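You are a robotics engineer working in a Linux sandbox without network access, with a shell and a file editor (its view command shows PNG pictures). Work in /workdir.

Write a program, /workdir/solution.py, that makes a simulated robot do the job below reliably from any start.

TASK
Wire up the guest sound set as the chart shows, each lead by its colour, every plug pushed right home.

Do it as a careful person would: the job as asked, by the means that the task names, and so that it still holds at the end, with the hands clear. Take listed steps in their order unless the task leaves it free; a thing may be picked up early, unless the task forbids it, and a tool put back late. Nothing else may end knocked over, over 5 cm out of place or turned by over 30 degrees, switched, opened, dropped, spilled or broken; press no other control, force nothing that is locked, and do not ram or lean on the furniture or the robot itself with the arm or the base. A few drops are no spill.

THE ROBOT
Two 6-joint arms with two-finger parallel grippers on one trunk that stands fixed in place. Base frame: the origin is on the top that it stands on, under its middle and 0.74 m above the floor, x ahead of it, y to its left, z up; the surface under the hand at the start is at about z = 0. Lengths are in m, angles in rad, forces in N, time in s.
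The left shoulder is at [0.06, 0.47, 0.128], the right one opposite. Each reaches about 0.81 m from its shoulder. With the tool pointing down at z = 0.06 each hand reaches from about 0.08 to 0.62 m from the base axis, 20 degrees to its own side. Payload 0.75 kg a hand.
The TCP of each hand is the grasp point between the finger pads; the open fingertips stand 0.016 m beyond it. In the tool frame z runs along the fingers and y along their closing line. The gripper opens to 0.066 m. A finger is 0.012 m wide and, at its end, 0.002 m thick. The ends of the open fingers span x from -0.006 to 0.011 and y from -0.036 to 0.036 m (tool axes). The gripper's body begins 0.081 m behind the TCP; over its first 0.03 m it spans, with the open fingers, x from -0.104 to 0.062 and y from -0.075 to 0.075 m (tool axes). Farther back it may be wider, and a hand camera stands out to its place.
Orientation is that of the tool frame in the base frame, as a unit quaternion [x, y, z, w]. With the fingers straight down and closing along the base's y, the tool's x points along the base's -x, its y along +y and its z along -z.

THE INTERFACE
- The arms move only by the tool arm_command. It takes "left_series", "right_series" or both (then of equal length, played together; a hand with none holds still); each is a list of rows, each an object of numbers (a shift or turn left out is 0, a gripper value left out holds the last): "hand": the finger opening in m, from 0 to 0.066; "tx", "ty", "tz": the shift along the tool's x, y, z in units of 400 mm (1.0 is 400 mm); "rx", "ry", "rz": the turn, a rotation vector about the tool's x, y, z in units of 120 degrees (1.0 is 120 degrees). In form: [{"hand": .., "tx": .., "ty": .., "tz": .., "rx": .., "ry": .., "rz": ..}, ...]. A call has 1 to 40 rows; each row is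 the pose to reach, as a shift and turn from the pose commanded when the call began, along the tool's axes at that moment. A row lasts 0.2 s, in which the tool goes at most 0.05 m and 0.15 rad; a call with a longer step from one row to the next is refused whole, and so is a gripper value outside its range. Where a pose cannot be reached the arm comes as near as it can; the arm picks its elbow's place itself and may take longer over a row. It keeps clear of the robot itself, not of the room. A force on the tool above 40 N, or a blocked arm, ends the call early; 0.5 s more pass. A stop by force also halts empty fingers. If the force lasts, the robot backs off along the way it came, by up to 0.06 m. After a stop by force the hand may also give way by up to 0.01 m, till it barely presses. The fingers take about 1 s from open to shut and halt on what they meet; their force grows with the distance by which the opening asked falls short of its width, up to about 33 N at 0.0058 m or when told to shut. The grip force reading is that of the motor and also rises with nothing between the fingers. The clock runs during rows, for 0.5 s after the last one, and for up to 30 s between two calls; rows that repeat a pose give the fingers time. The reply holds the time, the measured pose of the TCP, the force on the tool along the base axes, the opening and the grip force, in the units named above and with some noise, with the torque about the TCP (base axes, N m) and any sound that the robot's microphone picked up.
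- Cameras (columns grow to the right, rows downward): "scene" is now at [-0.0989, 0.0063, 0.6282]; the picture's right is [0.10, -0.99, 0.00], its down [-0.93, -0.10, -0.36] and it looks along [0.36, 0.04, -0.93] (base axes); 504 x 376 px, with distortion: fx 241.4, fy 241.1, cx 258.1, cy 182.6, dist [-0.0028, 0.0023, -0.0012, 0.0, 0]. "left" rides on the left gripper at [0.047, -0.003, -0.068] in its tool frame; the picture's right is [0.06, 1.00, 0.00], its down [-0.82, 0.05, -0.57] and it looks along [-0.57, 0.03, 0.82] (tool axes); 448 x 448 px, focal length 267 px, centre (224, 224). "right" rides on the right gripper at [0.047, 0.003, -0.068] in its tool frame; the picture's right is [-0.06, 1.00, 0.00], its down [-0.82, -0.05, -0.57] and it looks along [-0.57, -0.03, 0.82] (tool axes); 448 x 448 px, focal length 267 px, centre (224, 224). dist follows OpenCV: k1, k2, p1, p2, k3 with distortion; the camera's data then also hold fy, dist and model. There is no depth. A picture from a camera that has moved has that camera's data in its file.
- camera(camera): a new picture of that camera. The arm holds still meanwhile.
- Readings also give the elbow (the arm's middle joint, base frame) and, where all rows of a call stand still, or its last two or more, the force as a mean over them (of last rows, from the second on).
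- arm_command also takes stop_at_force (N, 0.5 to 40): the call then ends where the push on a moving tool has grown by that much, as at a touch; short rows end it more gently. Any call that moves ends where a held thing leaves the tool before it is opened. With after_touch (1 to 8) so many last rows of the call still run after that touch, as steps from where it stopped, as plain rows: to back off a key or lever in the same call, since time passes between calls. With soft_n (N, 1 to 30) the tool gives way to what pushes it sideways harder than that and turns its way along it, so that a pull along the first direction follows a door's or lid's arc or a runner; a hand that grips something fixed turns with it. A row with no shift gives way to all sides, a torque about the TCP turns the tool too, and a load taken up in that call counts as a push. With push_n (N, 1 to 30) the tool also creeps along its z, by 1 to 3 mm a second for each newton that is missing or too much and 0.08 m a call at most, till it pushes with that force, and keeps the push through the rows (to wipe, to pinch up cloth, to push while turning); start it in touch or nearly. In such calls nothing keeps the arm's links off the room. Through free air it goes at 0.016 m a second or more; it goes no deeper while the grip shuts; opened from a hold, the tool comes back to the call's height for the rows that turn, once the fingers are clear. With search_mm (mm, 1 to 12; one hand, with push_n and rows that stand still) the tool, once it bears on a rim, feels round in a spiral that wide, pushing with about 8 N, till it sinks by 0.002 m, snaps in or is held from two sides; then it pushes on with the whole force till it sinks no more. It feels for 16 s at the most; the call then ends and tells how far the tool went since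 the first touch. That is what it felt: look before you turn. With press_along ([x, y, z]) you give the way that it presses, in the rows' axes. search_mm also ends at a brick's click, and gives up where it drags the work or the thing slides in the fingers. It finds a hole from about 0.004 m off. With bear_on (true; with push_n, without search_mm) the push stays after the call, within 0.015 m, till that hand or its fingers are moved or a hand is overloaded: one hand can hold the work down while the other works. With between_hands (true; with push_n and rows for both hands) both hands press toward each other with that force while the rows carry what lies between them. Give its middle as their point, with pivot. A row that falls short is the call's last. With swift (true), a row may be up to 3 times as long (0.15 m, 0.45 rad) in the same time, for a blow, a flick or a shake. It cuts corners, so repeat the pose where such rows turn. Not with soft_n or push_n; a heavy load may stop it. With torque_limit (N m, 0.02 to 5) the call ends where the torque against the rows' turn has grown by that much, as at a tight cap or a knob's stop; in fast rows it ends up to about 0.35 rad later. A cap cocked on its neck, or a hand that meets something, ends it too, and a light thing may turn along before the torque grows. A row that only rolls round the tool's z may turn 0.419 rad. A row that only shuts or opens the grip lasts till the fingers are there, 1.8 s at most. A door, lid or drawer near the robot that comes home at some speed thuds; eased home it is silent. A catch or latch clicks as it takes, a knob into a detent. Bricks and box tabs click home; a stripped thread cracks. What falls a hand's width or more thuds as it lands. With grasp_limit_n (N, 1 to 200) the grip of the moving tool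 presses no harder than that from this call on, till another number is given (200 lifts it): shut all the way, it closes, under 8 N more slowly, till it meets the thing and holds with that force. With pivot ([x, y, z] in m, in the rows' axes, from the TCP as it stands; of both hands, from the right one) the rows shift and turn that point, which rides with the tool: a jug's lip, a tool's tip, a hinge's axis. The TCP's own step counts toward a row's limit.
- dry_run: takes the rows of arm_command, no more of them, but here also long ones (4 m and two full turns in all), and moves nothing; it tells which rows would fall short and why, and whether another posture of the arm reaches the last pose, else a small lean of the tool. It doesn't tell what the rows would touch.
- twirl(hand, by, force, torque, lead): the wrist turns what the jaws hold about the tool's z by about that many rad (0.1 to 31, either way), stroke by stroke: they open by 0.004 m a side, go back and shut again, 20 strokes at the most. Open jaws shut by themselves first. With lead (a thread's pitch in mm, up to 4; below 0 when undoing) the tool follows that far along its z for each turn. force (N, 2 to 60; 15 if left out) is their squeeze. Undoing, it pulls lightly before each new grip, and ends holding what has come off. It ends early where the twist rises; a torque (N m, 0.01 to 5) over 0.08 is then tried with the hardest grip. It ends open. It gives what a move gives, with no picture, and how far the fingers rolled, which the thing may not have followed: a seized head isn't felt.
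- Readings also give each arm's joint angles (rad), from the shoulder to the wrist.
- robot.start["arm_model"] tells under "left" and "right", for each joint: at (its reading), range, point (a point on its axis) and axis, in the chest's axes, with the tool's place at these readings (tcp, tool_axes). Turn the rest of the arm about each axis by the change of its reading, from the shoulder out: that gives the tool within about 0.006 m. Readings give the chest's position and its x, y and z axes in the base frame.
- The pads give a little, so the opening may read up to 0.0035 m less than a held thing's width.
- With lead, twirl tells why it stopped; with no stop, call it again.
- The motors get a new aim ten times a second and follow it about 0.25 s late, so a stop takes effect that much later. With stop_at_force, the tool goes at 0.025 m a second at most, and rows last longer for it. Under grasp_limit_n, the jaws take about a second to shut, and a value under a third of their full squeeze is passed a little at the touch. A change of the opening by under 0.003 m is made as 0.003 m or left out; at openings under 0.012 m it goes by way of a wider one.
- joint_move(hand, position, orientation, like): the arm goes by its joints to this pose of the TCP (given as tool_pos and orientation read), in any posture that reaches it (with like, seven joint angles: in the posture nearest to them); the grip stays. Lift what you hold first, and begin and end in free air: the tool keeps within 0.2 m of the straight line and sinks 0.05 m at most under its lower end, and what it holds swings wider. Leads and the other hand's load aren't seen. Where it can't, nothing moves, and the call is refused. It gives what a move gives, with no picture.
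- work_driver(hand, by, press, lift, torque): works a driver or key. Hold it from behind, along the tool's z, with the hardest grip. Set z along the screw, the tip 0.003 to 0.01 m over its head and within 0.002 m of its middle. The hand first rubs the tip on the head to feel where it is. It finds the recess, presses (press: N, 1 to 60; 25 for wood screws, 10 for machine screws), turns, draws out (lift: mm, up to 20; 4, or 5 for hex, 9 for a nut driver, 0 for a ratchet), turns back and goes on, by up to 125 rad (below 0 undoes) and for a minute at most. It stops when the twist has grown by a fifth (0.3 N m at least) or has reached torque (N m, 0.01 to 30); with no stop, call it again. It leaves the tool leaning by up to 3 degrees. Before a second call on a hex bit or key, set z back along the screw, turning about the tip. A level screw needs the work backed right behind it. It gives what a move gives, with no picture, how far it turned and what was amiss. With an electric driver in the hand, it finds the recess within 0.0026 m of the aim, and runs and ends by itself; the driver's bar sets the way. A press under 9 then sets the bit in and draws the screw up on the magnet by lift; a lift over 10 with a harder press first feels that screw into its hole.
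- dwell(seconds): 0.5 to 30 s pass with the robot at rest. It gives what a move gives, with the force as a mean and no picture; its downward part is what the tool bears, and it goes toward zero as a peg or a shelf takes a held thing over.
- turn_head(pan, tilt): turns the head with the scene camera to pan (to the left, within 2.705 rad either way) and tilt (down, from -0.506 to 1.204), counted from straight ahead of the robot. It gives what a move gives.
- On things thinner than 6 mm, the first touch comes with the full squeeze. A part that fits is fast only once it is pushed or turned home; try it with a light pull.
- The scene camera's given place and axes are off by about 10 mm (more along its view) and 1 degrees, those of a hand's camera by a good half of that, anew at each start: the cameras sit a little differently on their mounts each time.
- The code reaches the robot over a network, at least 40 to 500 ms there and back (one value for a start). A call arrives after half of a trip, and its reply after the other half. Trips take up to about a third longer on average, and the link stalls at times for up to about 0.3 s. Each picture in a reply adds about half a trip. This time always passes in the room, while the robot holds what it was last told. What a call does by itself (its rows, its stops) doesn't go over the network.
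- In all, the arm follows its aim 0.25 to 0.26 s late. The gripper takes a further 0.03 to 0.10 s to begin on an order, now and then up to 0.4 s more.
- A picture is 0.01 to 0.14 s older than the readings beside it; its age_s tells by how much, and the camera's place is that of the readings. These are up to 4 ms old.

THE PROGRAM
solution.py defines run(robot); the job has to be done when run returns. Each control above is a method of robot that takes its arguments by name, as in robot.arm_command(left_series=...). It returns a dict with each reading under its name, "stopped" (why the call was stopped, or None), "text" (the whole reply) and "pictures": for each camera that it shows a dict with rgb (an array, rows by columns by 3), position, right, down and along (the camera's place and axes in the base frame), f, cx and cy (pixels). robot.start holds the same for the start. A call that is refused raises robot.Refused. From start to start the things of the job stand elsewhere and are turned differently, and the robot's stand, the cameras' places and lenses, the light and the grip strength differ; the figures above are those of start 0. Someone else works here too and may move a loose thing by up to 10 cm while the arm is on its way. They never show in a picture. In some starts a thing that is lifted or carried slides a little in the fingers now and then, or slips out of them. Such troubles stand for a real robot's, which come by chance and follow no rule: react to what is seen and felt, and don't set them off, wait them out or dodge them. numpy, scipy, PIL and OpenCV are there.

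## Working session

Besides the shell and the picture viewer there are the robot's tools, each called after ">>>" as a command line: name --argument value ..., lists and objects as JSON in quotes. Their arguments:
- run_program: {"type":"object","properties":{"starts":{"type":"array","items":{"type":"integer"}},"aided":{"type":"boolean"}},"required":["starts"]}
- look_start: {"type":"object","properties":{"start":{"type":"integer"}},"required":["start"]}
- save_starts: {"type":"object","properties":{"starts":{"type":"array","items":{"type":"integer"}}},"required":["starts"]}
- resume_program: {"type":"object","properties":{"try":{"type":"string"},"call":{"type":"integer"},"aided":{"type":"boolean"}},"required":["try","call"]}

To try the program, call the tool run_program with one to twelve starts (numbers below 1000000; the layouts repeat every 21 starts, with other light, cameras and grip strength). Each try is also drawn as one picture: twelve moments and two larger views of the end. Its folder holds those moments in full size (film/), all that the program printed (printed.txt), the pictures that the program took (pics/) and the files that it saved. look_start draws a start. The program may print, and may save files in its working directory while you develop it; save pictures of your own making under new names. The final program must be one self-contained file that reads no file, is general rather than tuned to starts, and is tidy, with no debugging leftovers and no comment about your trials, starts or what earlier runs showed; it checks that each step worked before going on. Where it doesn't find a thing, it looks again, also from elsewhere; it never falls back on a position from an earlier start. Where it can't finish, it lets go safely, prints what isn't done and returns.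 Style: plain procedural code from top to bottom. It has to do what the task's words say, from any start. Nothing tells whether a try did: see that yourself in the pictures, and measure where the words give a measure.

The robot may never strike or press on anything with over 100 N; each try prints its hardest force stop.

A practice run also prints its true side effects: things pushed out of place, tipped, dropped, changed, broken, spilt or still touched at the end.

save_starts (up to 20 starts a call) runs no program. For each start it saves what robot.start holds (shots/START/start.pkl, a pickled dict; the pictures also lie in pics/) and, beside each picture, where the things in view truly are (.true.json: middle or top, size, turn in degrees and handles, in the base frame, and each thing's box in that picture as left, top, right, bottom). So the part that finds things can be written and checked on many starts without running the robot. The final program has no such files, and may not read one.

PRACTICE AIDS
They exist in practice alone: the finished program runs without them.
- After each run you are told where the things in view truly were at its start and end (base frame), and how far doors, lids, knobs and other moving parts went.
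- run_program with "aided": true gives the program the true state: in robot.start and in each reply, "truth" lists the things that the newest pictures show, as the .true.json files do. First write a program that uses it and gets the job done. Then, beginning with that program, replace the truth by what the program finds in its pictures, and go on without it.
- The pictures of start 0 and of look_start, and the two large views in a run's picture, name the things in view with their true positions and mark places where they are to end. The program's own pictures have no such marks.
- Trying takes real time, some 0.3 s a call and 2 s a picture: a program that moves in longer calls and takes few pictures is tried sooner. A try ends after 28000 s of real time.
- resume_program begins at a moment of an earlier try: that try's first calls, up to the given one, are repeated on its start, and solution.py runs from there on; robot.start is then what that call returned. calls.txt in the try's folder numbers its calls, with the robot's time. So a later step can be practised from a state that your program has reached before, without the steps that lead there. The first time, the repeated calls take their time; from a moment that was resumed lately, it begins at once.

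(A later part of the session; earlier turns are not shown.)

```bash
cd /workdir; cat src/00_head.py src/10_motion.py src/20_edges.py
```

```text
"""Wires up the guest sound set: four leads, eight plugs, each steered home by the hand's camera."""

from itertools import product
from types import SimpleNamespace

import cv2
import numpy as np
from scipy.spatial.transform import Rotation

UP = np.array([0.0, 0.0, 1.0])
JOINTS = [0, 1, 3, 4, 5, 6]
DEAD_BAND = np.array([0.0062, 0.0098, 0.0068, 0.0026, 0.0017, 0.0056])
STIFFNESS = np.array([80.0, 200.0, 220.0, 42.0, 60.0, 20.0])
FINGER = np.array([[-0.0161, 0.0046, -0.03], [0.0007, 0.0, 0.016], [0.011, 0.0, 0.016], [0.0181, 0.0171, -0.02]])
PAD = np.array([0.006, 0.0, 0.016])
TRAVEL_HEIGHTS = {False: (0.09, 0.13, 0.2), True: (0.06, 0.085, 0.12)}
ELBOW_ROOM, ELBOW_BEND = 0.105, 0.75
HEAD_POSES = ((0.0, 1.08), (0.15, 0.95), (-0.15, 1.18), (-0.1, 0.85))
# Where a hand looks for plugs: so far before the interface, so far to its own side, and its heading in degrees.
LOOKOUTS = ((0.11, 0.22, -90), (0.2, 0.18, 10), (0.2, 0.05, -10), (0.05, 0.1, -130),
            (0.1, 0.1, 70), (0.11, -0.02, -90), (0.2, -0.15, -20))
EMPTY_GAP = 0.002
FOLLOW_THROUGH, HARDEST = 12.0, 33.0
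SLACK_CORD = 0.45
MOUTH = 0.0025

# A box's frame: the middle of its front's lower edge, x into the box. Sockets are (label, y, kind).
BOX_DEPTH, BOX_ROUNDING, SOCKET_HEIGHT = 0.1, 0.0055, 0.0304
BOXES = {
    "jingle player": dict(paint="grey", push=12, width=0.11, height=0.0603, ring=0.00955, sockets=[("OUT", 0.0, "mini")]),
    "mic preamp": dict(paint="green", push=12, width=0.09, height=0.063, ring=0.01015, sockets=[("OUT", 0.0, "jack")]),
    "audio interface": dict(paint="black", push=22, width=0.24, height=0.067, ring=0.01035, sockets=[
        ("AUX", 0.085, "mini"), ("MIC", 0.03, "jack"), ("PHONES", -0.03, "jack"), ("USB", -0.085, "flat")]),
    "headphone amp": dict(paint="orange", push=12, width=0.09, height=0.0635, ring=0.00995, sockets=[("IN", 0.0, "jack")]),
    "field recorder": dict(paint="grey", push=12, width=0.11, height=0.061, ring=0.01002, sockets=[("USB", 0.0, "flat")]),
}

# Where the chart draws the sockets, if its green panel is at -1 and its orange one at 1.
CHART_SOCKETS = (-1.67, -1.0, -0.45, -0.16, 0.15, 0.43, 1.0, 1.67)

# A plug's frame: the middle of its barrel's front, x along the pin. Sizes across are half sizes.
# home: how far the barrel may seem to stand off its box when the plug is right in.
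BARREL, RELIEF = 0.03, 0.01
KINDS = {
    "mini": SimpleNamespace(flat=False, across=(0.0059, 0.0059), pin=0.014, hole=(0.00219, 0.00219), home=0.0006),
    "jack": SimpleNamespace(flat=False, across=(0.00685, 0.00685), pin=0.03, hole=(0.00363, 0.00363), home=0.0007),
    "flat": SimpleNamespace(flat=True, across=(0.00895, 0.0056), pin=0.009, hole=(0.00663, 0.00281), home=0.001),
}

# hue: the way from the table's colour in (log red/green, log blue/green); tint: weights that bring the colour out;
# ink: the angle of that way, from the paper's colour, for its line on the chart.
COLOURS = {
    "red": SimpleNamespace(hue=(1.05, 0.24), tint=(1.0, -1.2, 0.0), ink=-0.03),
    "yellow": SimpleNamespace(hue=(0.0, -1.0), tint=(0.0, 1.0, -1.2), ink=-1.3),
    "blue": SimpleNamespace(hue=(-0.9, 0.87), tint=(-1.0, 0.0, 1.0), ink=1.98),
    "purple": SimpleNamespace(hue=(0.55, 1.34), tint=(0.0, -1.0, 1.0), ink=1.12),
}


class Trouble(Exception):
    """A step did not work out."""


# ---------------------------------------------------------------- arms

def turn(vector):
    return cv2.Rodrigues(np.asarray(vector, float))[0]


def turn_of(matrix):
    return Rotation.from_matrix(matrix).as_rotvec()


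def unit(vector):
    return vector / np.linalg.norm(vector, axis=-1, keepdims=True)


def level(heading):
    return np.array([np.cos(heading), np.sin(heading), 0.0])


def heading_of(vector):
    return np.arctan2(vector[1], vector[0])


def wrap(angle):
    return (angle + np.pi) % (2 * np.pi) - np.pi


def tool_axes(heading, tilt, lean=0.0):
    """Fingers down, tipped forward by tilt; lean moves the wrist to the right of the heading."""
    ahead, side = level(heading), level(heading + np.pi / 2)
    z = np.sin(tilt) * ahead - np.cos(tilt) * UP
    return turn(ahead * lean) @ np.column_stack([np.cross(side, z), side, z])


def new_arm(bot, name):
    model, chest = bot.robot.start["arm_model"][name], np.array(bot.robot.start["chest position"])
    return SimpleNamespace(
        name=name, side=1 if name == "left" else -1, band=DEAD_BAND, held=None, job=None, mount=None, wood=None, seen_at=None,
        slots=np.arange(6) + (0 if name == "left" else 6),
        at=np.array(model["at"])[JOINTS], range=np.array(model["range"])[JOINTS],
        point=np.array(model["point"])[JOINTS] + chest, axis=unit(np.array(model["axis"])[JOINTS]),
        tcp=np.array(model["tcp"]) + chest,
        axes=Rotation.from_matrix(np.array(model["tool_axes"]).T).as_matrix())


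def note(bot, reply):
    """Keeps the readings of a reply."""
    for arm in bot.arms.values():
        if arm.name + "_tool_pos" in reply:
            arm.q = np.array(reply[arm.name + "_joint angles"])[JOINTS]
            arm.p = np.array(reply[arm.name + "_tool_pos"])
            arm.R = Rotation.from_quat(reply[arm.name + "_orientation"]).as_matrix()
            arm.gap = reply[arm.name + "_finger_gap"]
            arm.force = np.array(reply[arm.name + "_contact_force"])
    bot.heard = str(reply.get("heard"))
    return reply


def forward(arm, q):
    """Tool place, tool axes, Jacobian and the joints' places at these joint angles."""
    R, t = np.eye(3), np.zeros(3)
    axes, points = np.empty((6, 3)), np.empty((6, 3))
    for i in range(6):
        axes[i], points[i] = R @ arm.axis[i], R @ arm.point[i] + t
        step = turn(axes[i] * (q[i] - arm.at[i]))
        R, t = step @ R, step @ (t - points[i]) + points[i]
    p = R @ arm.tcp + t
    return p, R @ arm.axes, np.vstack([np.cross(axes, p - points).T, axes.T]), points


def true_joints(bot, arm):
    return arm.q + bot.state[arm.slots]


def tool_pose(bot, arm):
    return forward(arm, true_joints(bot, arm))[:2]


def inverse(arm, p, R, q):
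    """Joint angles near q for a pose, or None."""
    q = q.copy()
    for _ in range(30):
        here, axes, jacobian, _ = forward(arm, q)
        miss = np.r_[p - here, turn_of(R @ axes.T)]
        if np.abs(miss).max() < 2e-5:
            return q if np.all((q > arm.range[:, 0] + 0.02) & (q < arm.range[:, 1] - 0.02)) else None
        step = np.linalg.solve(jacobian.T @ jacobian + 1e-6 * np.eye(6), jacobian.T @ miss)
        q += step / max(1.0, np.abs(step).max() / 0.4)
    return None


def sag(arm, q):
    """How far the motors' aims must lie off the joint angles to bear the arm's weight."""
    _, _, jacobian, points = forward(arm, q)
    axes = jacobian[3:].T
    lever = lambda joint, place: np.cross(axes[joint], place - points[joint])[2]
    hand = points[5]
    return np.array([0.0, 0.045 * lever(1, (points[2] + 2 * hand) / 3), 0.028 * lever(2, hand), 0.0, 0.0, 0.0])


def joint_path(arm, q, poses, step=0.035, wait=0):
    """Joint angles, one set a row, along straight lines through the poses; None if out of reach."""
    p0, R0 = forward(arm, q)[:2]
    path = []
    for p, R in poses:
        swing = turn_of(R @ R0.T)
        count = int(max(1, np.ceil(np.linalg.norm(p - p0) / step), np.ceil(np.linalg.norm(swing) / 0.11)))
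        for k in range(1, count + 1):
            last, q = q, inverse(arm, p0 + (p - p0) * k / count, turn(swing * k / count) @ R0, q)
            if q is None or np.abs(q - last).max() > 0.7:
                return None
            path.append(q)
        path += [q] * wait * (count > 1 and p is not poses[-1][0])
        p0, R0 = p, R
    return path


def row_to(origin, pose, grip):
    offset = origin[1].T @ (pose[0] - origin[0]) / 0.4
    swing = turn_of(origin[1].T @ pose[1]) / np.radians(120)
    row = dict(zip(("tx", "ty", "tz", "rx", "ry", "rz"), map(float, np.r_[offset, swing])))
    return row if grip is None else {**row, "hand": float(grip)}


def command(bot, arm, rows, **options):
    return note(bot, bot.robot.arm_command(**{arm.name + "_series": rows}, **options))


def drive(bot, arm, aims, grip=None, **options):
    """Takes the motors' aims through these joint angles; tells whether nothing stopped the arm."""
    pose_of = lambda q: forward(arm, q + sag(arm, q))[:2]
    last, origin, rows = arm.aim, pose_of(arm.aim), []
    for aim in aims:
        before, after = pose_of(last), pose_of(aim)
        if np.linalg.norm(after[0] - before[0]) > 0.048 or np.linalg.norm(turn_of(after[1] @ before[1].T)) > 0.145:
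            rows.append(row_to(origin, pose_of((last + aim) / 2), grip))
        rows.append(row_to(origin, after, grip))
        last = aim
    stopped = command(bot, arm, rows + rows[-1:], **options)["stopped"]
    arm.aim = arm.q if stopped else last
    return not stopped


def follow(bot, arm, path, grip, **options):
    """Plays a joint path. Each joint's aim leads it by the dead band of its friction, which is learnt on the way."""
    for first in range(0, len(path), 18):
        before = q = arm.q
        old = np.clip(arm.aim - q, -arm.band, arm.band)
        lead, aims = old, []
        for goal in np.array(path[first:first + 18]) - bot.state[arm.slots]:
            lead = np.where(np.abs(goal - q) > 0.0006, arm.band * np.sign(goal - q), lead)
            aims.append(goal + lead)
            q = goal
        if not drive(bot, arm, aims, grip, **options):
            return False
        if np.abs(q - before).max() < 0.08 and np.linalg.norm(arm.force) < 8:
            learnt = arm.band + 0.35 * (q - arm.q) * np.sign(lead) * (lead * old < 0)
            arm.band = np.clip(learnt, 0.7 * DEAD_BAND, 1.7 * DEAD_BAND)
        stuck = np.abs(arm.q - before) < 0.0008
        arm.aim = arm.q + np.clip(lead + np.where(stuck, q - arm.q, 0.0), -arm.band, arm.band)
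    return True


def move(bot, arm, poses, grip=None, step=0.035, wait=0, **options):
    """Goes along straight lines through the poses; tells whether nothing stopped it."""
    path = joint_path(arm, true_joints(bot, arm), poses, step, wait)
    if path is None:
        raise Trouble("a pose is out of the %s arm's reach" % arm.name)
    return follow(bot, arm, path, grip, **options)


def shift(bot, arm, by, **options):
    p, R = tool_pose(bot, arm)
    return move(bot, arm, [(p + by, R)], **options)


def set_grip(bot, arm, opening, force=200):
    command(bot, arm, [{"hand": float(opening)}], grasp_limit_n=force)


def spiral(arm, jacobian, way):
    """Changes of the motors' aims that take the tool round the line of its way, a little outward and back in."""
    angle = np.linspace(0, 6 * np.pi, 36)[:, None]
    shifts = 0.0018 * np.sin(angle / 6) * (np.cos(angle) * np.cross(way, UP) + np.sin(angle) * UP)
    turns = np.linalg.solve(jacobian, np.c_[shifts, 0 * shifts].T).T
    return turns + arm.band * np.clip(np.gradient(turns, axis=0) / 0.0004, -1, 1)


def relax(bot, arm, way):
    """Takes the strain of a push off the joints; tells whether something snapped meanwhile.

    Near its limit the robot may drop its aim by itself, so a short step back first shows whether it still pushes.
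    """
    strain, heard = arm.aim - arm.q, ""
    if np.abs(strain).max() > 0.11:
        drive(bot, arm, [arm.aim - 0.15 * strain])
        heard = bot.heard
        if arm.force @ way > -7 and np.abs(arm.aim - arm.q).max() > 0.05:
            arm.aim = arm.aim - strain
    drive(bot, arm, np.linspace(arm.aim, arm.q, 4)[1:])
    return "snap" in heard + bot.heard


def thrust(bot, arm, start, point, way, stride, far, most, mouth=-np.inf):
    """Pushes a point of the tool (tool frame) along a way that begins at a pose; tells whether something snapped.

    It ends with one firm stride after a snap, after going so far, or where the most force gets no farther. If it is
    held up before the mouth of a hole, it pushes lightly and feels round for it. The soft joints are aimed at the
    straight line, each strained by just its share of the force, so that the hand does not push sideways.
    """
    def come():
        p, R = tool_pose(bot, arm)
        return (p + R @ point - start[0] - start[1] @ point) @ way

    done, force, snapped, bot.pushed = come(), 0.0, False, True
    for _ in range(40):
        q = inverse(arm, start[0] + (done + stride) * way, start[1], true_joints(bot, arm))
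        if q is None:
            break
        jacobian = forward(arm, q)[2]
        strain = jacobian.T @ np.r_[way, np.cross(start[1] @ point, way)] * force / STIFFNESS
        leads = [arm.band * np.clip(2 * np.linalg.solve(jacobian, np.r_[way, 0.0, 0.0, 0.0]), -1, 1)]
        if done < mouth and force > 2.5:
            leads = spiral(arm, jacobian, way)
        free = drive(bot, arm, q - bot.state[arm.slots] + strain + leads)
        last, done, finished, snapped = done, come(), snapped, snapped or "snap" in bot.heard
        force = max(0.0, force + 3 * (last + stride - done) / stride)
        limit = FOLLOW_THROUGH if snapped else 8 if done < mouth else most
        if finished or not free or done > far or force > limit or np.linalg.norm(arm.force) > HARDEST:
            break
        if snapped:
            force = FOLLOW_THROUGH
    return relax(bot, arm, way) or snapped


# ---------------------------------------------------------------- pictures

def make_view(picture):
    """A picture with its camera's place: R holds the picture's right, down and viewing direction."""
    rgb = picture["rgb"].astype(np.float32)
    axes = np.column_stack([picture["right"], picture["down"], picture["along"]])
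    return SimpleNamespace(rgb=rgb, smooth=cv2.GaussianBlur(rgb, (0, 0), 0.7), f=picture["f"],
                           centre=np.array([picture["cx"], picture["cy"]]) - 0.5,
                           p=np.array(picture["position"], float), R=Rotation.from_matrix(axes).as_matrix())


def pixels(view, points):
    """Where points, given in the camera's own frame, show in the picture."""
    return points[..., :2] / np.maximum(points[..., 2:], 1e-3) * view.f + view.centre


def sample(image, uv):
    uv = uv.astype(np.float32)
    return cv2.remap(image, uv[..., 0], uv[..., 1], cv2.INTER_LINEAR, borderMode=cv2.BORDER_REPLICATE)


def in_picture(view, uv, border=2):
    rows, columns = view.rgb.shape[:2]
    return np.all((uv > border) & (uv < np.array([columns, rows]) - 1 - border), axis=-1)


def find_edges(image, uv, normals, reach, signed):
    """Offset (px) and strength of the best edge on each normal; signed edges fall along it."""
    steps = np.arange(-reach - 1.5, reach + 1.51, 0.5)
    along = normals[:, ::-1] * [1, -1]
    line = uv[:, None] + steps[:, None] * normals[:, None]
    profile = sum(sample(image, line + k * along[:, None]) for k in (-1.0, 0.0, 1.0)) / 3
    fall = (profile[:, :-2] - profile[:, 2:]).reshape(len(uv), len(steps) - 2, -1)
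    slope = np.maximum(fall.sum(2), 0) if signed else np.linalg.norm(fall, axis=2)
    peak = (slope[:, 1:-1] >= slope[:, :-2]) & (slope[:, 1:-1] > slope[:, 2:])
    score = peak * slope[:, 1:-1] * np.exp(-0.5 * (steps[2:-2] / (0.8 * reach + 0.5)) ** 2)
    k, n = score.argmax(1), np.arange(len(uv))
    a, b, c = slope[n, k], slope[n, k + 1], slope[n, k + 2]
    return steps[k + 2] + 0.25 * (a - c) / np.minimum(a - 2 * b + c, -1e-6), np.where(score[n, k] > 0, b, 0.0)


def fit_outline(view, outline, groups, start, prior, reaches, hidden=None):
    """Moves a model's parameters till its outline lies on the picture's edges.

    outline(x) gives, for each group, points and outward normals in the camera's frame and which of them
    count; a group is (image, signed, least edge strength, pixel noise). prior(x) gives further residuals.
    Returns the parameters, their covariance and each group's (points on an edge, points in view).
    """
    x = np.array(start, float)
    for reach in reaches:
        marks, support = [], []
        for (points, normals, valid), (image, signed, least, noise) in zip(outline(x), groups):
            uv = pixels(view, points)
            normal = unit(pixels(view, points + 1e-4 * normals) - uv + 1e-12)
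            valid = valid & in_picture(view, uv) & (points[:, 2] > 0.02)
            if hidden is not None:
                valid &= sample(hidden, uv[None])[0] < 0.01
            offset, strength = find_edges(image, uv, normal, reach, signed)
            weight = valid * np.clip(strength / least - 0.5, 0, 1)
            marks.append((uv + offset[:, None] * normal, normal, weight, np.full(len(uv), noise)))
            support.append((int(np.sum((weight > 0.3) & (np.abs(offset) < 0.5 + noise))), int(valid.sum())))
        goal, normal, weight, noise = (np.concatenate(part) for part in zip(*marks))

        def residuals(y):
            uv = pixels(view, np.concatenate([part[0] for part in outline(y)]))
            return np.r_[((uv - goal) * normal).sum(1) / noise, prior(y)]

        miss = residuals(x)
        jacobian = np.column_stack([(residuals(x + 1e-6 * e) - miss) / 1e-6 for e in np.eye(len(x))])
        step = np.zeros(len(x))
        for _ in range(5):
            rest = (miss + jacobian @ step)[:len(goal)] * noise
            w = np.r_[weight / (1 + (rest / (0.3 * reach + 0.2)) ** 2) ** 2, np.ones(len(miss) - len(goal))]
            information = jacobian.T @ (jacobian * w[:, None])
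            step = -np.linalg.solve(information, jacobian.T @ (w * miss))
        x += step
    return x, np.linalg.inv(information), support


def edge_grain(image, hidden):
    """The edges' directions as doubled angles, so that clutter cancels out."""
    gx, gy = np.atleast_3d(cv2.Sobel(image, -1, 1, 0) / 8, cv2.Sobel(image, -1, 0, 1) / 8)
    grain = np.dstack([(gx * gx - gy * gy).sum(2), 2 * (gx * gy).sum(2)])
    return grain * ((1 - hidden) / ((gx * gx + gy * gy).sum(2) + 0.06))[..., None]


def search_outline(view, grain, outline, mean, cov, count, keep=4):
    """The likeliest few parameter sets, by drawing ever closer round those that lie best on edges."""
    root, rng = np.linalg.cholesky(cov), np.random.default_rng(1)
    points, normals, valid = joined(outline(mean))
    valid = np.flatnonzero(valid & in_picture(view, pixels(view, points), -40))
    valid = valid[::1 + len(valid) // 130]
    if len(valid) < 10:
        return [mean]
    uv = pixels(view, points[valid])
    normal = unit(pixels(view, (points + 1e-4 * normals)[valid]) - uv + 1e-12)
    want = np.column_stack([normal[:, 0] ** 2 - normal[:, 1] ** 2, 2 * normal[:, 0] * normal[:, 1]])
    slope = np.array([(joined(outline(mean + 1e-3 * column))[0] - points)[valid] / 1e-3 for column in root.T])
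    spread = np.sqrt(((pixels(view, points[valid] + 0.01 * slope) - uv) ** 2).sum((0, 2)).mean()) / 0.01
    draws = 1.3 * rng.standard_normal((count, len(mean)))
    for blur in (4.0, 3.0, 2.3, 1.8, 1.4, 1.0):
        field = cv2.copyMakeBorder(cv2.GaussianBlur(grain, (0, 0), blur) * blur, 1, 1, 1, 1, cv2.BORDER_CONSTANT)
        moved = points[valid].astype(np.float32) + np.tensordot(draws.astype(np.float32), slope.astype(np.float32), 1)
        score = (sample(field, pixels(view, moved) + 1) * want).sum((1, 2)) - 0.25 * (draws ** 2).sum(1)
        best = draws[np.argsort(-score)[:200]]
        shake = rng.standard_normal((6000, len(mean))) * rng.uniform(0.3, 3, (6000, 1)) * min(0.3, blur / spread)
        draws = np.vstack([best, np.repeat(best, 30, axis=0) + shake])
    found = [best[0]]
    for draw in best:
        if len(found) < keep and all(np.abs(np.tensordot(draw - other, slope, 1)).max() > 0.004 for other in found):
            found.append(draw)
    return [mean + root @ draw for draw in found]


def straight_edge(a, b, outward, count):
    """Points from a to b (camera frame) with the normals that show them as an outline."""
    points = a + (b - a) * ((np.arange(count) + 0.5) / count)[:, None]
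    normal = unit(np.cross(a, b))
    return points, np.tile(normal * np.sign(normal @ outward), (count, 1)), np.ones(count, bool)


def joined(parts):
    return tuple(np.concatenate(part) for part in zip(*parts))


def circle(centre, u, v, radius, count):
    """A circle in the plane of u and v; its normals lie square to it as the camera sees it."""
    angle = np.arange(count)[:, None] * 2 * np.pi / count
    radial = np.cos(angle) * u + np.sin(angle) * v
    points = centre + radius * radial
    normals = unit(np.cross(points, np.cos(angle) * v - np.sin(angle) * u))
    return points, normals * np.sign((normals * radial).sum(1))[:, None], np.ones(count, bool)


def grazing(a, b, radius):
    """Where the sight grazes a rounded edge, from an eye a and b beyond its two faces; and whether it does."""
    angle = np.arctan2(b, a) + np.sign(a - b) * np.arccos(np.minimum(1.0, radius / np.hypot(a, b)))
    return np.cos(angle), np.sin(angle), (np.cos(angle) > 0.02) & (np.sin(angle) > 0.02)


def rounded_box(R, t, low, high, radius, counts):
    """The silhouette of a box with rounded edges whose frame is R, t in the camera's frame."""
    low, high, eye, parts = np.add(low, radius), np.subtract(high, radius), -R.T @ t, []
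    for axis, count in enumerate(counts):
        i, j = (axis + 1) % 3, (axis + 2) % 3
        si, sj = np.repeat([[-1, -1, 1, 1], [-1, 1, -1, 1]], count, axis=1)
        points, normals = np.empty((4 * count, 3)), np.zeros((4 * count, 3))
        points[:, axis] = low[axis] + (high[axis] - low[axis]) * np.tile(np.arange(count) + 0.5, 4) / count
        points[:, i], points[:, j] = np.where(si > 0, high[i], low[i]), np.where(sj > 0, high[j], low[j])
        cos, sin, seen = grazing(si * (eye[i] - points[:, i]), sj * (eye[j] - points[:, j]), radius)
        normals[:, i], normals[:, j] = si * cos, sj * sin
        parts.append(((points + radius * normals) @ R.T + t, normals @ R.T, seen))
    return joined(parts)


def flanks(R, t, back, front, count):
    """The two sides of a cone round the frame's x; back and front are (x, radius)."""
    eye, slope = -R.T @ t, (front[1] - back[1]) / (front[0] - back[0])
    spread = np.arccos(np.clip((back[1] + slope * (eye[0] - back[0])) / np.hypot(eye[1], eye[2]), -1, 1))
    angle = np.arctan2(eye[2], eye[1]) + np.repeat([spread, -spread], count)
    x = back[0] + (front[0] - back[0]) * np.tile(np.arange(count) + 0.5, 2) / count
    radial = np.cos(angle)[:, None] * R[:, 1] + np.sin(angle)[:, None] * R[:, 2]
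    points = t + x[:, None] * R[:, 0] + (back[1] + slope * (x - back[0]))[:, None] * radial
    return points, radial, np.ones(2 * count, bool)


def rim(R, t, x, way, radius, rounding, count):
    """The silhouette of the rounded end, at x and facing this way, of a cylinder round the frame's x."""
    angle = (np.arange(count)[:, None] + 0.5) * 2 * np.pi / count
    radial, outward = np.cos(angle) * R[:, 1] + np.sin(angle) * R[:, 2], way * R[:, 0]
    points = t + x * R[:, 0] - rounding * outward + (radius - rounding) * radial
    cos, sin, seen = grazing(-(points * radial).sum(1), -points @ outward, rounding)
    normals = cos[:, None] * radial + sin[:, None] * outward
    return points + rounding * normals, normals, seen


def clear_of(part, a, b, radius):
    """The part without the points whose line of sight passes a rod from a to b."""
    rays, rod = unit(part[0]), a + np.linspace(0, 1, 12)[:, None] * (b - a)
    return part[0], part[1], part[2] & ((rod ** 2).sum(1) - (rays @ rod.T) ** 2 > radius ** 2).all(1)
```

```bash
cd /workdir; cat src/30_fingers.py src/40_world.py src/50_plugs.py src/55_scene.py src/57_chart.py
```

```text
# ---------------------------------------------------------------- the hand's camera and fingers

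def finger_corners(mount, gap, side):
    """A finger's outline, from its far edge round the tip to its near ridge, in the camera's frame."""
    return ((FINGER + [0, gap / 2, 0]) * [1, side, 1] - mount[0]) @ mount[1]


def finger_outline(mount, gap):
    parts = []
    for side in (1, -1):
        far, toe, heel, near = finger_corners(mount, gap, side)
        outward = -(far + near)
        parts += [straight_edge(far, 0.97 * toe + 0.03 * far, outward, 14),
                  straight_edge(0.88 * toe + 0.12 * heel, 0.12 * toe + 0.88 * heel, outward, 6),
                  straight_edge(0.97 * heel + 0.03 * near, near, outward, 14)]
    return joined(parts)


def finger_mask(view, mount, gap, margin=3):
    mask = np.zeros(view.rgb.shape[:2], np.uint8)
    for side in (1, -1):
        far, toe, heel, near = pixels(view, finger_corners(mount, gap, side))
        far, near = toe + 900 * unit(far - toe), heel + 900 * unit(near - heel)
        cv2.fillPoly(mask, [np.round([far, toe, heel, near, far + near - toe]).astype(np.int32)], 1)
    return cv2.dilate(mask, np.ones((2 * margin + 1,) * 2, np.uint8)).astype(np.float32)


def fit_mount(view, given, gap):
    """The camera's true place and axes in the tool frame, from the outline of the dark fingers; or None."""
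    dark = -3.3 * (view.smooth.mean(2) / 100) ** 1.5
    points, normals, _ = finger_outline(given, gap)
    normal = unit(pixels(view, points + 1e-4 * normals) - pixels(view, points))
    grid = np.stack(np.meshgrid(*[np.arange(-0.016, 0.0161, 0.0016)] * 3), -1).reshape(-1, 3)
    uv = pixels(view, points - (grid @ given[1])[:, None])
    contrast = np.clip(sample(dark, uv - 4 * normal) - sample(dark, uv + 4 * normal), -1, 3) * in_picture(view, uv)
    mount_of = lambda x: (given[0] + x[3:], given[1] @ turn(x[:3]))
    x, _, support = fit_outline(view, lambda x: [finger_outline(mount_of(x), gap)], [(dark, True, 0.4, 0.6)],
                                np.r_[0, 0, 0, grid[contrast.sum(1).argmax()]],
                                lambda x: x / np.repeat([0.007, 0.005], 3), (7, 5, 3, 2, 2))
    return mount_of(x) if support[0][0] > 0.6 * support[0][1] > 20 else None


# ---------------------------------------------------------------- where the hands and the boxes are
# One filter holds each joint's offset from its reading and each box's x, y and heading.

def new_bot(robot):
    bot = SimpleNamespace(robot=robot, jobs=[], overview=None, trouble=None, pushed=False, scene_shift=np.zeros(3),
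                          state=np.zeros(12 + 3 * len(BOXES)), cov=np.eye(12 + 3 * len(BOXES)))
    bot.arms = {name: new_arm(bot, name) for name in ("left", "right")}
    bot.boxes = {name: SimpleNamespace(name=name, seated_at=None, slots=12 + 3 * i + np.arange(3), **sizes)
                 for i, (name, sizes) in enumerate(BOXES.items())}
    note(bot, robot.start)
    for arm in bot.arms.values():
        arm.aim = arm.q
        place = forward(arm, np.array([arm.at[0], 0.2, 1.6, 0.0, 1.3, 1.1]))[2][:3]
        loose = np.diag(np.radians([2.0, 2.0, 2.0, 4.0, 2.5, 3.5]) ** -2)
        bot.cov[np.ix_(arm.slots, arm.slots)] = np.linalg.inv(loose + place.T @ place / 0.009 ** 2)
    return bot


def loosen(bot, slots, spread):
    bot.cov[slots, slots] += np.square(spread)


def set_box(bot, box, place, spread):
    bot.state[box.slots] = place
    bot.cov[box.slots, :] = bot.cov[:, box.slots] = 0.0
    loosen(bot, box.slots, spread)


def box_pose(place):
    return np.array([place[0], place[1], 0.0]), turn(UP * place[2])


def socket_pose(bot, box, y):
    p, R = box_pose(bot.state[box.slots])
    return p + R @ [0.0, y, SOCKET_HEIGHT], R


def camera_pose(arm, q):
    p, R = forward(arm, q)[:2]
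    return p + R @ arm.mount[0], R @ arm.mount[1]


def hand_view(bot, arm, picture):
    view = make_view(picture)
    view.q, view.wood, view.hidden = arm.q, arm.wood, finger_mask(view, arm.mount, arm.gap)
    view.p, view.R = camera_pose(arm, true_joints(bot, arm))
    swing = 0.0 if arm.seen_at is None else np.abs(arm.q - arm.seen_at).max()
    loosen(bot, arm.slots, 0.0007 + 0.004 * min(1.0, swing / 0.4))
    arm.seen_at = arm.q
    return view


def look(bot, arm):
    return hand_view(bot, arm, bot.robot.camera(camera=arm.name)["pictures"][arm.name])


def box_outline(box, R, t, plugged=()):
    """Silhouette, socket rings and socket holes of a box whose frame is R, t in the camera's frame."""
    rings, holes = [], []
    for _, y, kind in box.sockets:
        centre, (wide, high) = t + R @ [0.0, y, SOCKET_HEIGHT], KINDS[kind].hole
        rings.append(circle(centre, R[:, 1], R[:, 2], box.ring, 28))
        if KINDS[kind].flat:
            for a, b, count in ((wide * R[:, 1], high * R[:, 2], 6), (0.7 * high * R[:, 2], wide * R[:, 1], 2)):
                holes += [straight_edge(centre + s * b - 0.85 * a, centre + s * b + 0.85 * a, s * b, count) for s in (1, -1)]
        else:
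            holes.append(circle(centre, R[:, 1], R[:, 2], wide, 12))
    body = rounded_box(R, t, [0.0, -box.width / 2, 0.0], [BOX_DEPTH, box.width / 2, box.height], BOX_ROUNDING,
                       (12, int(box.width / 0.006), 10))
    parts = [body, joined(rings), joined(holes)]
    for job in plugged:
        centre = t + R @ [0.0, job.y, SOCKET_HEIGHT]
        parts = [clear_of(part, centre, centre - 0.04 * R[:, 0], job.kind.across[0] + 0.001) for part in parts]
    return parts


def see_box(bot, arm, view, box, draws=3000):
    """Fits a box to a hand's picture and, if it fits, takes that into the filter."""
    slots = np.r_[arm.slots, box.slots]
    mean, cov = bot.state[slots], bot.cov[np.ix_(slots, slots)]
    whiten = np.linalg.inv(np.linalg.cholesky(cov))

    def outline(x):
        (eye, axes), (p, R) = camera_pose(arm, view.q + x[:6]), box_pose(x[6:])
        return box_outline(box, axes.T @ R, axes.T @ (p - eye), [job for job in bot.jobs if job.inside and job.box is box])

    light = view.smooth.mean(2)
    groups = [(view.smooth, False, 9, 1.0), (light, True, 5, 0.5), (-light, True, 8, 0.7)]
    found = [fit_outline(view, outline, groups, start, lambda x: whiten @ (x - mean), (5, 4, 3, 2, 2), view.hidden)
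             for start in search_outline(view, edge_grain(np.sqrt(view.smooth), view.hidden), outline, mean, cov, draws)]
    x, after, (body, rings, holes) = max(found, key=lambda fit: sum(2 * hits - count for hits, count in fit[2]))
    sockets = rings[0] + holes[0]
    by_sockets = sockets >= max(7, 0.55 * (rings[1] + holes[1])) and body[0] >= 0.6 * body[1] - max(6, 0.4 * sockets)
    if not by_sockets and body[0] < max(45, 0.82 * body[1]):
        return False
    gain = bot.cov[:, slots] @ whiten.T @ whiten
    bot.state = bot.state + gain @ (x - mean)
    bot.cov = bot.cov + gain @ (after - cov) @ gain.T
    view.p, view.R = camera_pose(arm, view.q + x[:6])
    return True


# ---------------------------------------------------------------- plugs and cords in pictures

def world_pixels(view, points):
    return pixels(view, (np.asarray(points) - view.p) @ view.R)


def chroma(rgb):
    logs = np.log(np.maximum(rgb, 0) + 6)
    return logs[..., [0, 2]] - logs[..., [1]]


def table_colour(view):
    """The usual colour of the table before the boxes, which shows this camera's colour cast."""
    x, y = np.meshgrid(np.arange(0.08, 0.4, 0.005), np.arange(-0.35, 0.5, 0.005))
    uv = world_pixels(view, np.dstack([x, y, 0 * x]))
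    rgb = sample(view.smooth, uv)[in_picture(view, uv)]
    return np.median(chroma(rgb[rgb.sum(1) > 0.6 * np.percentile(rgb.sum(1), 90)]), axis=0)


def colour_share(view, colour):
    """How surely each pixel has a lead's colour, from 0 to 1."""
    hue, change = np.array(COLOURS[colour].hue), chroma(view.smooth) - view.wood
    along, aside = change @ hue / (hue @ hue), np.abs(change @ [hue[1], -hue[0]]) / (hue @ hue)
    return (np.clip((along - 0.4) / 0.2, 0, 1) * np.clip((0.5 * along - aside) / 0.1, 0, 1)).astype(np.float32)


def cover(view, mask, points):
    """Marks the hull of these points, given in the camera's frame, in a mask."""
    if points[:, 2].max() > 0.02:
        hull = cv2.convexHull(np.clip(pixels(view, points), -3000, 3000).astype(np.int32))
        cv2.fillConvexPoly(mask, hull, 1.0)


def corners(pose, low, high):
    return np.stack(np.meshgrid(*zip(low, high)), -1).reshape(-1, 3) @ pose[1].T + pose[0]


def plug_corners(pose, kind, margin):
    half = np.add(kind.across, margin)
    return corners(pose, np.r_[-BARREL - RELIEF - margin, -half], np.r_[margin, half])


def off_table(bot, view):
    """Where a picture shows boxes, what stands behind them, or plugs that are in already."""
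    mask = np.zeros(view.rgb.shape[:2], np.float32)
    for box in bot.boxes.values():
        pose = box_pose(bot.state[box.slots])
        hull = corners(pose, [0.006, -box.width / 2, 0.0], [BOX_DEPTH, box.width / 2, box.height + 0.01])
        cover(view, mask, (hull - view.p) @ view.R)
    for job in bot.jobs:
        if job.inside:
            cover(view, mask, (plug_corners(socket_pose(bot, job.box, job.y), job.kind, 0.005) - view.p) @ view.R)
    return mask


def table_grid(low, high, height, pitch):
    x, y = np.meshgrid(np.arange(low[0], high[0], pitch), np.arange(low[1], high[1], pitch))
    return np.dstack([x, y, np.full_like(x, height)])


def find_plugs(bot, view, colour, kind, low, high):
    """Plugs of a colour lying on the table between low and high, best first, as (score, pose)."""
    pitch, wide = 0.0015, kind.across[0]
    grid = table_grid(np.subtract(low, 0.04), np.add(high, 0.04), kind.across[1], pitch)
    uv = world_pixels(view, grid)
    share = sample(colour_share(view, colour) * (1 - off_table(bot, view)), uv) * in_picture(view, uv)
    dx, dy = np.meshgrid(*[np.arange(-24, 25) * pitch] * 2)
    scores, headings = [], np.radians(np.arange(0, 360, 7.5))
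    for heading in headings:
        along, aside = dx * np.cos(heading) + dy * np.sin(heading), np.abs(dy * np.cos(heading) - dx * np.sin(heading))
        zones = ((1.0, (np.abs(along) < 0.014) & (aside < wide - 0.0005)),
                 (0.3, (along < -0.017) & (along > -0.034) & (aside < 0.002)),
                 (-0.8, (np.abs(along + 0.007) < 0.025) & (np.abs(aside - wide - 0.005) < 0.0025)),
                 (-0.6, (along > 0.019) & (along < 0.03) & (aside < 0.004)))
        scores.append(cv2.filter2D(share, -1, sum(weight * zone / zone.sum() for weight, zone in zones)))
    best, way, found = np.max(scores, axis=0), np.argmax(scores, axis=0), []
    while len(found) < 4:
        at = np.unravel_index(best.argmax(), best.shape)
        if best[at] < 0.55:
            break
        heading = wrap(headings[way[at]])
        found.append((float(best[at]), (grid[at] + BARREL / 2 * level(heading), turn(UP * heading))))
        away = (grid - grid[at]) @ turn(UP * heading)
        best[(np.abs(away[..., 0]) < 0.03) & (np.abs(away[..., 1]) < 1.7 * wide)] = 0.0
    return found


def plug_outline(kind, R, t):
    """The silhouette of a plug's coloured part, whose frame is R, t in the camera's frame."""
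    (wide, high), at = kind.across, lambda x: t + x * R[:, 0]
    if kind.flat:
        barrel = rounded_box(R, t, [-BARREL, -wide, -high], [0.0, wide, high], 0.002, (14, 10, 4))
    else:
        barrel = joined([flanks(R, t, (0.0015 - BARREL, wide), (-0.0015, wide), 16),
                         rim(R, t, 0.0, 1, wide, 0.0013, 32), rim(R, t, -BARREL, -1, wide, 0.0013, 32)])
    relief = flanks(R, t, (-BARREL - RELIEF, 0.0027), (-BARREL, 0.004), 8)
    return joined([clear_of(barrel, at(-BARREL - 0.002), at(-BARREL - 0.02), 0.0044),
                   clear_of(relief, at(0.003 - BARREL), at(0.01 - BARREL), high + 0.0005)])


def fit_plug(view, colour, kind, pose, spread, hidden):
    """Fits a plug near a pose in the camera's frame; spread is in turns about and shifts along its axes.

    Returns the pose and the share of its outline that lies on edges.
    """
    middle = np.array([BARREL / 2, 0.0, 0.0])

    def moved(x):
        R = pose[1] @ turn(x[:3])
        return pose[0] + pose[1] @ (x[3:] - middle) + R @ middle, R

    outline = lambda x: [plug_outline(kind, *moved(x)[::-1])]
    groups = [(view.smooth @ np.float32(COLOURS[colour].tint), True, 7, 0.5)]
    starts = search_outline(view, edge_grain(3 * colour_share(view, colour), hidden), outline, np.zeros(6),
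                            np.diag(np.square(spread)), 4000, keep=2)
    found = [fit_outline(view, outline, groups, start, lambda x: x / spread, (5, 4, 3, 2, 2), hidden) for start in starts]
    x, _, [(hits, count)] = max(found, key=lambda fit: 2 * fit[2][0][0] - fit[2][0][1])
    return moved(x), hits / max(count, 30)


def fit_lying(view, colour, kind, pose, slip):
    """Refines the pose of a plug that lies within slip of a guess; None if it is not there.

    Other cords may hide a part of its outline, if the rest fits all the better.
    """
    near = view.R.T @ (pose[0] - view.p), view.R.T @ pose[1]
    others = np.max([colour_share(view, other) for other in COLOURS if other != colour], axis=0)
    covered = np.maximum(view.hidden, cv2.dilate(np.float32(others > 0.5), np.ones((5, 5))))
    for hidden, least in ((view.hidden, 0.65), (covered, 0.8)):
        (t, R), share = fit_plug(view, colour, kind, near, np.array([0.06, 0.06, 0.04 + 15 * slip, slip, slip, 0.003]), hidden)
        if share > least:
            return view.p + view.R @ t, view.R @ R
    return None


# ---------------------------------------------------------------- the head's camera

def scene_view(bot):
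    view = make_view(bot.robot.camera(camera="scene")["pictures"]["scene"])
    view.wood = table_colour(view)
    return view


def paint_share(view, paint):
    """How surely each pixel has a box's paint, judged against the table's colour and brightness."""
    change, light = chroma(view.smooth) - view.wood, view.smooth.sum(2) + 1
    table = sample(light, world_pixels(view, table_grid((0.1, -0.3), (0.3, 0.35), 0.0, 0.005)))
    bright = np.log(light / np.median(table))
    ramp = lambda value, low, high: np.clip((value - low) / (high - low), 0, 1)
    share = {"green": ramp(change @ [-0.9, -0.45], 0.12, 0.35), "orange": ramp(change @ [0.5, -0.85], 0.15, 0.4),
             "black": ramp(bright, -0.45, -0.85) * ramp(change @ [-0.9, -0.45], 0.35, 0.12),
             "grey": ramp(change @ [-0.45, 0.89], 0.07, 0.17) * ramp(bright, -0.9, -0.6)}[paint]
    share = cv2.morphologyEx(share.astype(np.float32), cv2.MORPH_OPEN, np.ones((2, 2), np.uint8))
    return cv2.morphologyEx(share, cv2.MORPH_CLOSE, np.ones((5, 5), np.uint8))


def find_box(view, box, right, left):
    """A box's x, y and heading in the head's picture, with y between right and left; or None."""
    share, w, h = paint_share(view, box.paint), box.width / 2, box.height
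    across, steps = np.arange(0.005 - w, w, 0.01), np.linspace(0.1, 0.9, 4)
    inside = np.array([[s * BOX_DEPTH, y, h] for s in steps for y in across]
                      + [[0.0, y, s * h] for s in steps[:3] for y in across])
    outside = np.array([[-0.01, y, 0.0] for y in np.linspace(-w, w, 7)]
                       + [[s * BOX_DEPTH, side * (w + 0.01), 0.0] for s in steps for side in (1, -1)])
    grid, best = table_grid((0.2, right), (0.5, left), 0.0, 0.007).reshape(-1, 1, 3), (0.0, None)
    for heading in np.radians(np.arange(-40, 41, 8)):
        at = lambda points: sample(share, world_pixels(view, grid + points @ turn(UP * heading).T))
        score = at(inside).mean(1) - np.minimum(at(outside), at(outside + h * UP)).mean(1)
        best = max(best, (score.max(), np.r_[grid[score.argmax(), 0, :2], heading]), key=lambda pair: pair[0])
    if best[0] < 0.35:
        return None

    def outline(x):
        p, R = box_pose(x)
        return box_outline(box, view.R.T @ R, view.R.T @ (p - view.p))[:1]

    spread = np.array([0.006, 0.01, 0.12])
    start = search_outline(view, edge_grain(np.sqrt(view.smooth), 0 * share), outline, best[1], np.diag(spread ** 2), 2000)[0]
    return fit_outline(view, outline, [(view.smooth, False, 6, 1.0)], start, lambda x: (x - best[1]) / spread, (2, 2, 1))[0]


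def find_boxes(bot, view):
    """The boxes' places by name. The two pale boxes are told apart by the end of the row at which they stand."""
    places = {name: find_box(view, box, -0.45, 0.55) for name, box in bot.boxes.items() if box.paint != "grey"}
    if any(place is None for place in places.values()):
        return None
    ys = [place[1] for place in places.values()]
    places["jingle player"] = find_box(view, bot.boxes["jingle player"], max(ys) + 0.05, max(ys) + 0.27)
    places["field recorder"] = find_box(view, bot.boxes["field recorder"], min(ys) - 0.27, min(ys) - 0.05)
    return None if any(place is None for place in places.values()) else places


# ---------------------------------------------------------------- the chart

def chart_lines(bot, view):
    """The colour, against the paper, of the line that hangs from each socket on the chart; or None.

    The chart draws the boxes as panels in the order of BOXES. The green and the orange one give its place and scale.
    """
    front = box_pose(bot.state[bot.boxes["audio interface"].slots])[0]
    y, z = np.meshgrid(np.arange(0.45, -0.45, -0.002), np.arange(0.3, 0.02, -0.002))
    uv = world_pixels(view, front + np.dstack([np.full_like(y, 0.2), y, z]))
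    shares = [sample(paint_share(view, paint), uv) for paint in ("green", "orange")]
    green, orange = (2 * cv2.GaussianBlur(share, (0, 0), 7, sigmaY=12) - cv2.blur(share, (61, 81)) for share in shares)
    pairs = np.minimum(green, np.roll(cv2.dilate(orange, np.ones((9, 41))), -100, axis=1)) * (z > 0.11)
    row, column = np.unravel_index(pairs.argmax(), pairs.shape)
    if pairs[row, column] < 0.4:
        return None
    grid = np.dstack(np.indices(z.shape)[::-1]).astype(float)
    left, right = (np.average(grid, (0, 1), share * np.all(np.abs(grid - [column + step, row]) < [wide, 32], axis=2))
                   for share, step, wide in zip(shares, (0, 100), (20, 36)))
    across = (right - left) / 2
    aside, down = np.meshgrid(np.linspace(-0.09, 0.09, 7), np.linspace(0.62, 0.85, 6))

    def strip(place):
        at = (left + right) / 2 + (place + aside)[..., None] * across + down[..., None] * across[::-1] * [-1, 1]
        return chroma(sample(view.smooth, sample(np.float32(uv), at))).mean(0)

    paper = np.median(np.vstack([strip(-1.33), strip(1.33)]), axis=0)
    return [max(strip(place) - paper, key=np.linalg.norm) for place in CHART_SOCKETS]


def read_chart(bot):
    """One job for each plug. On each side the small boxes come first, from the outside in, and then the interface's
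    sockets, from the middle out, so that no cord is wound round another."""
    sockets = [(box, *socket) for box in bot.boxes.values() for socket in box.sockets]
    places = [socket_pose(bot, box, y)[0][1] - bot.state[bot.boxes["audio interface"].slots][1] for box, _, y, _ in sockets]
    for pan, tilt in HEAD_POSES:
        bot.robot.turn_head(pan=pan, tilt=tilt)
        leads = {colour: [] for colour in COLOURS}
        for k, line in enumerate(chart_lines(bot, scene_view(bot)) or []):
            leads[min(COLOURS, key=lambda colour: abs(wrap(heading_of(line) - COLOURS[colour].ink)))].append(k)
        if all(len(ends) == 2 and sockets[ends[0]][3] == sockets[ends[1]][3] for ends in leads.values()):
            break
    else:
        raise Trouble("the chart cannot be read")
    jobs = []
    for colour, ends in leads.items():
        side = places[ends[0]] + places[ends[1]]
        for k in ends:
            box, label, y, kind = sockets[k]
            order = (side < 0, len(box.sockets), abs(y), -abs(places[k]))
            jobs.append(SimpleNamespace(colour=colour, box=box, label=label, y=y, kind=KINDS[kind], order=order,
                                        arm=bot.arms["left" if side > 0 else "right"],
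                                        slack=0.0, laid=[], failed=[], shoves=0, cleared=False, inside=False, home=False))
    return sorted(jobs, key=lambda job: job.order)
```

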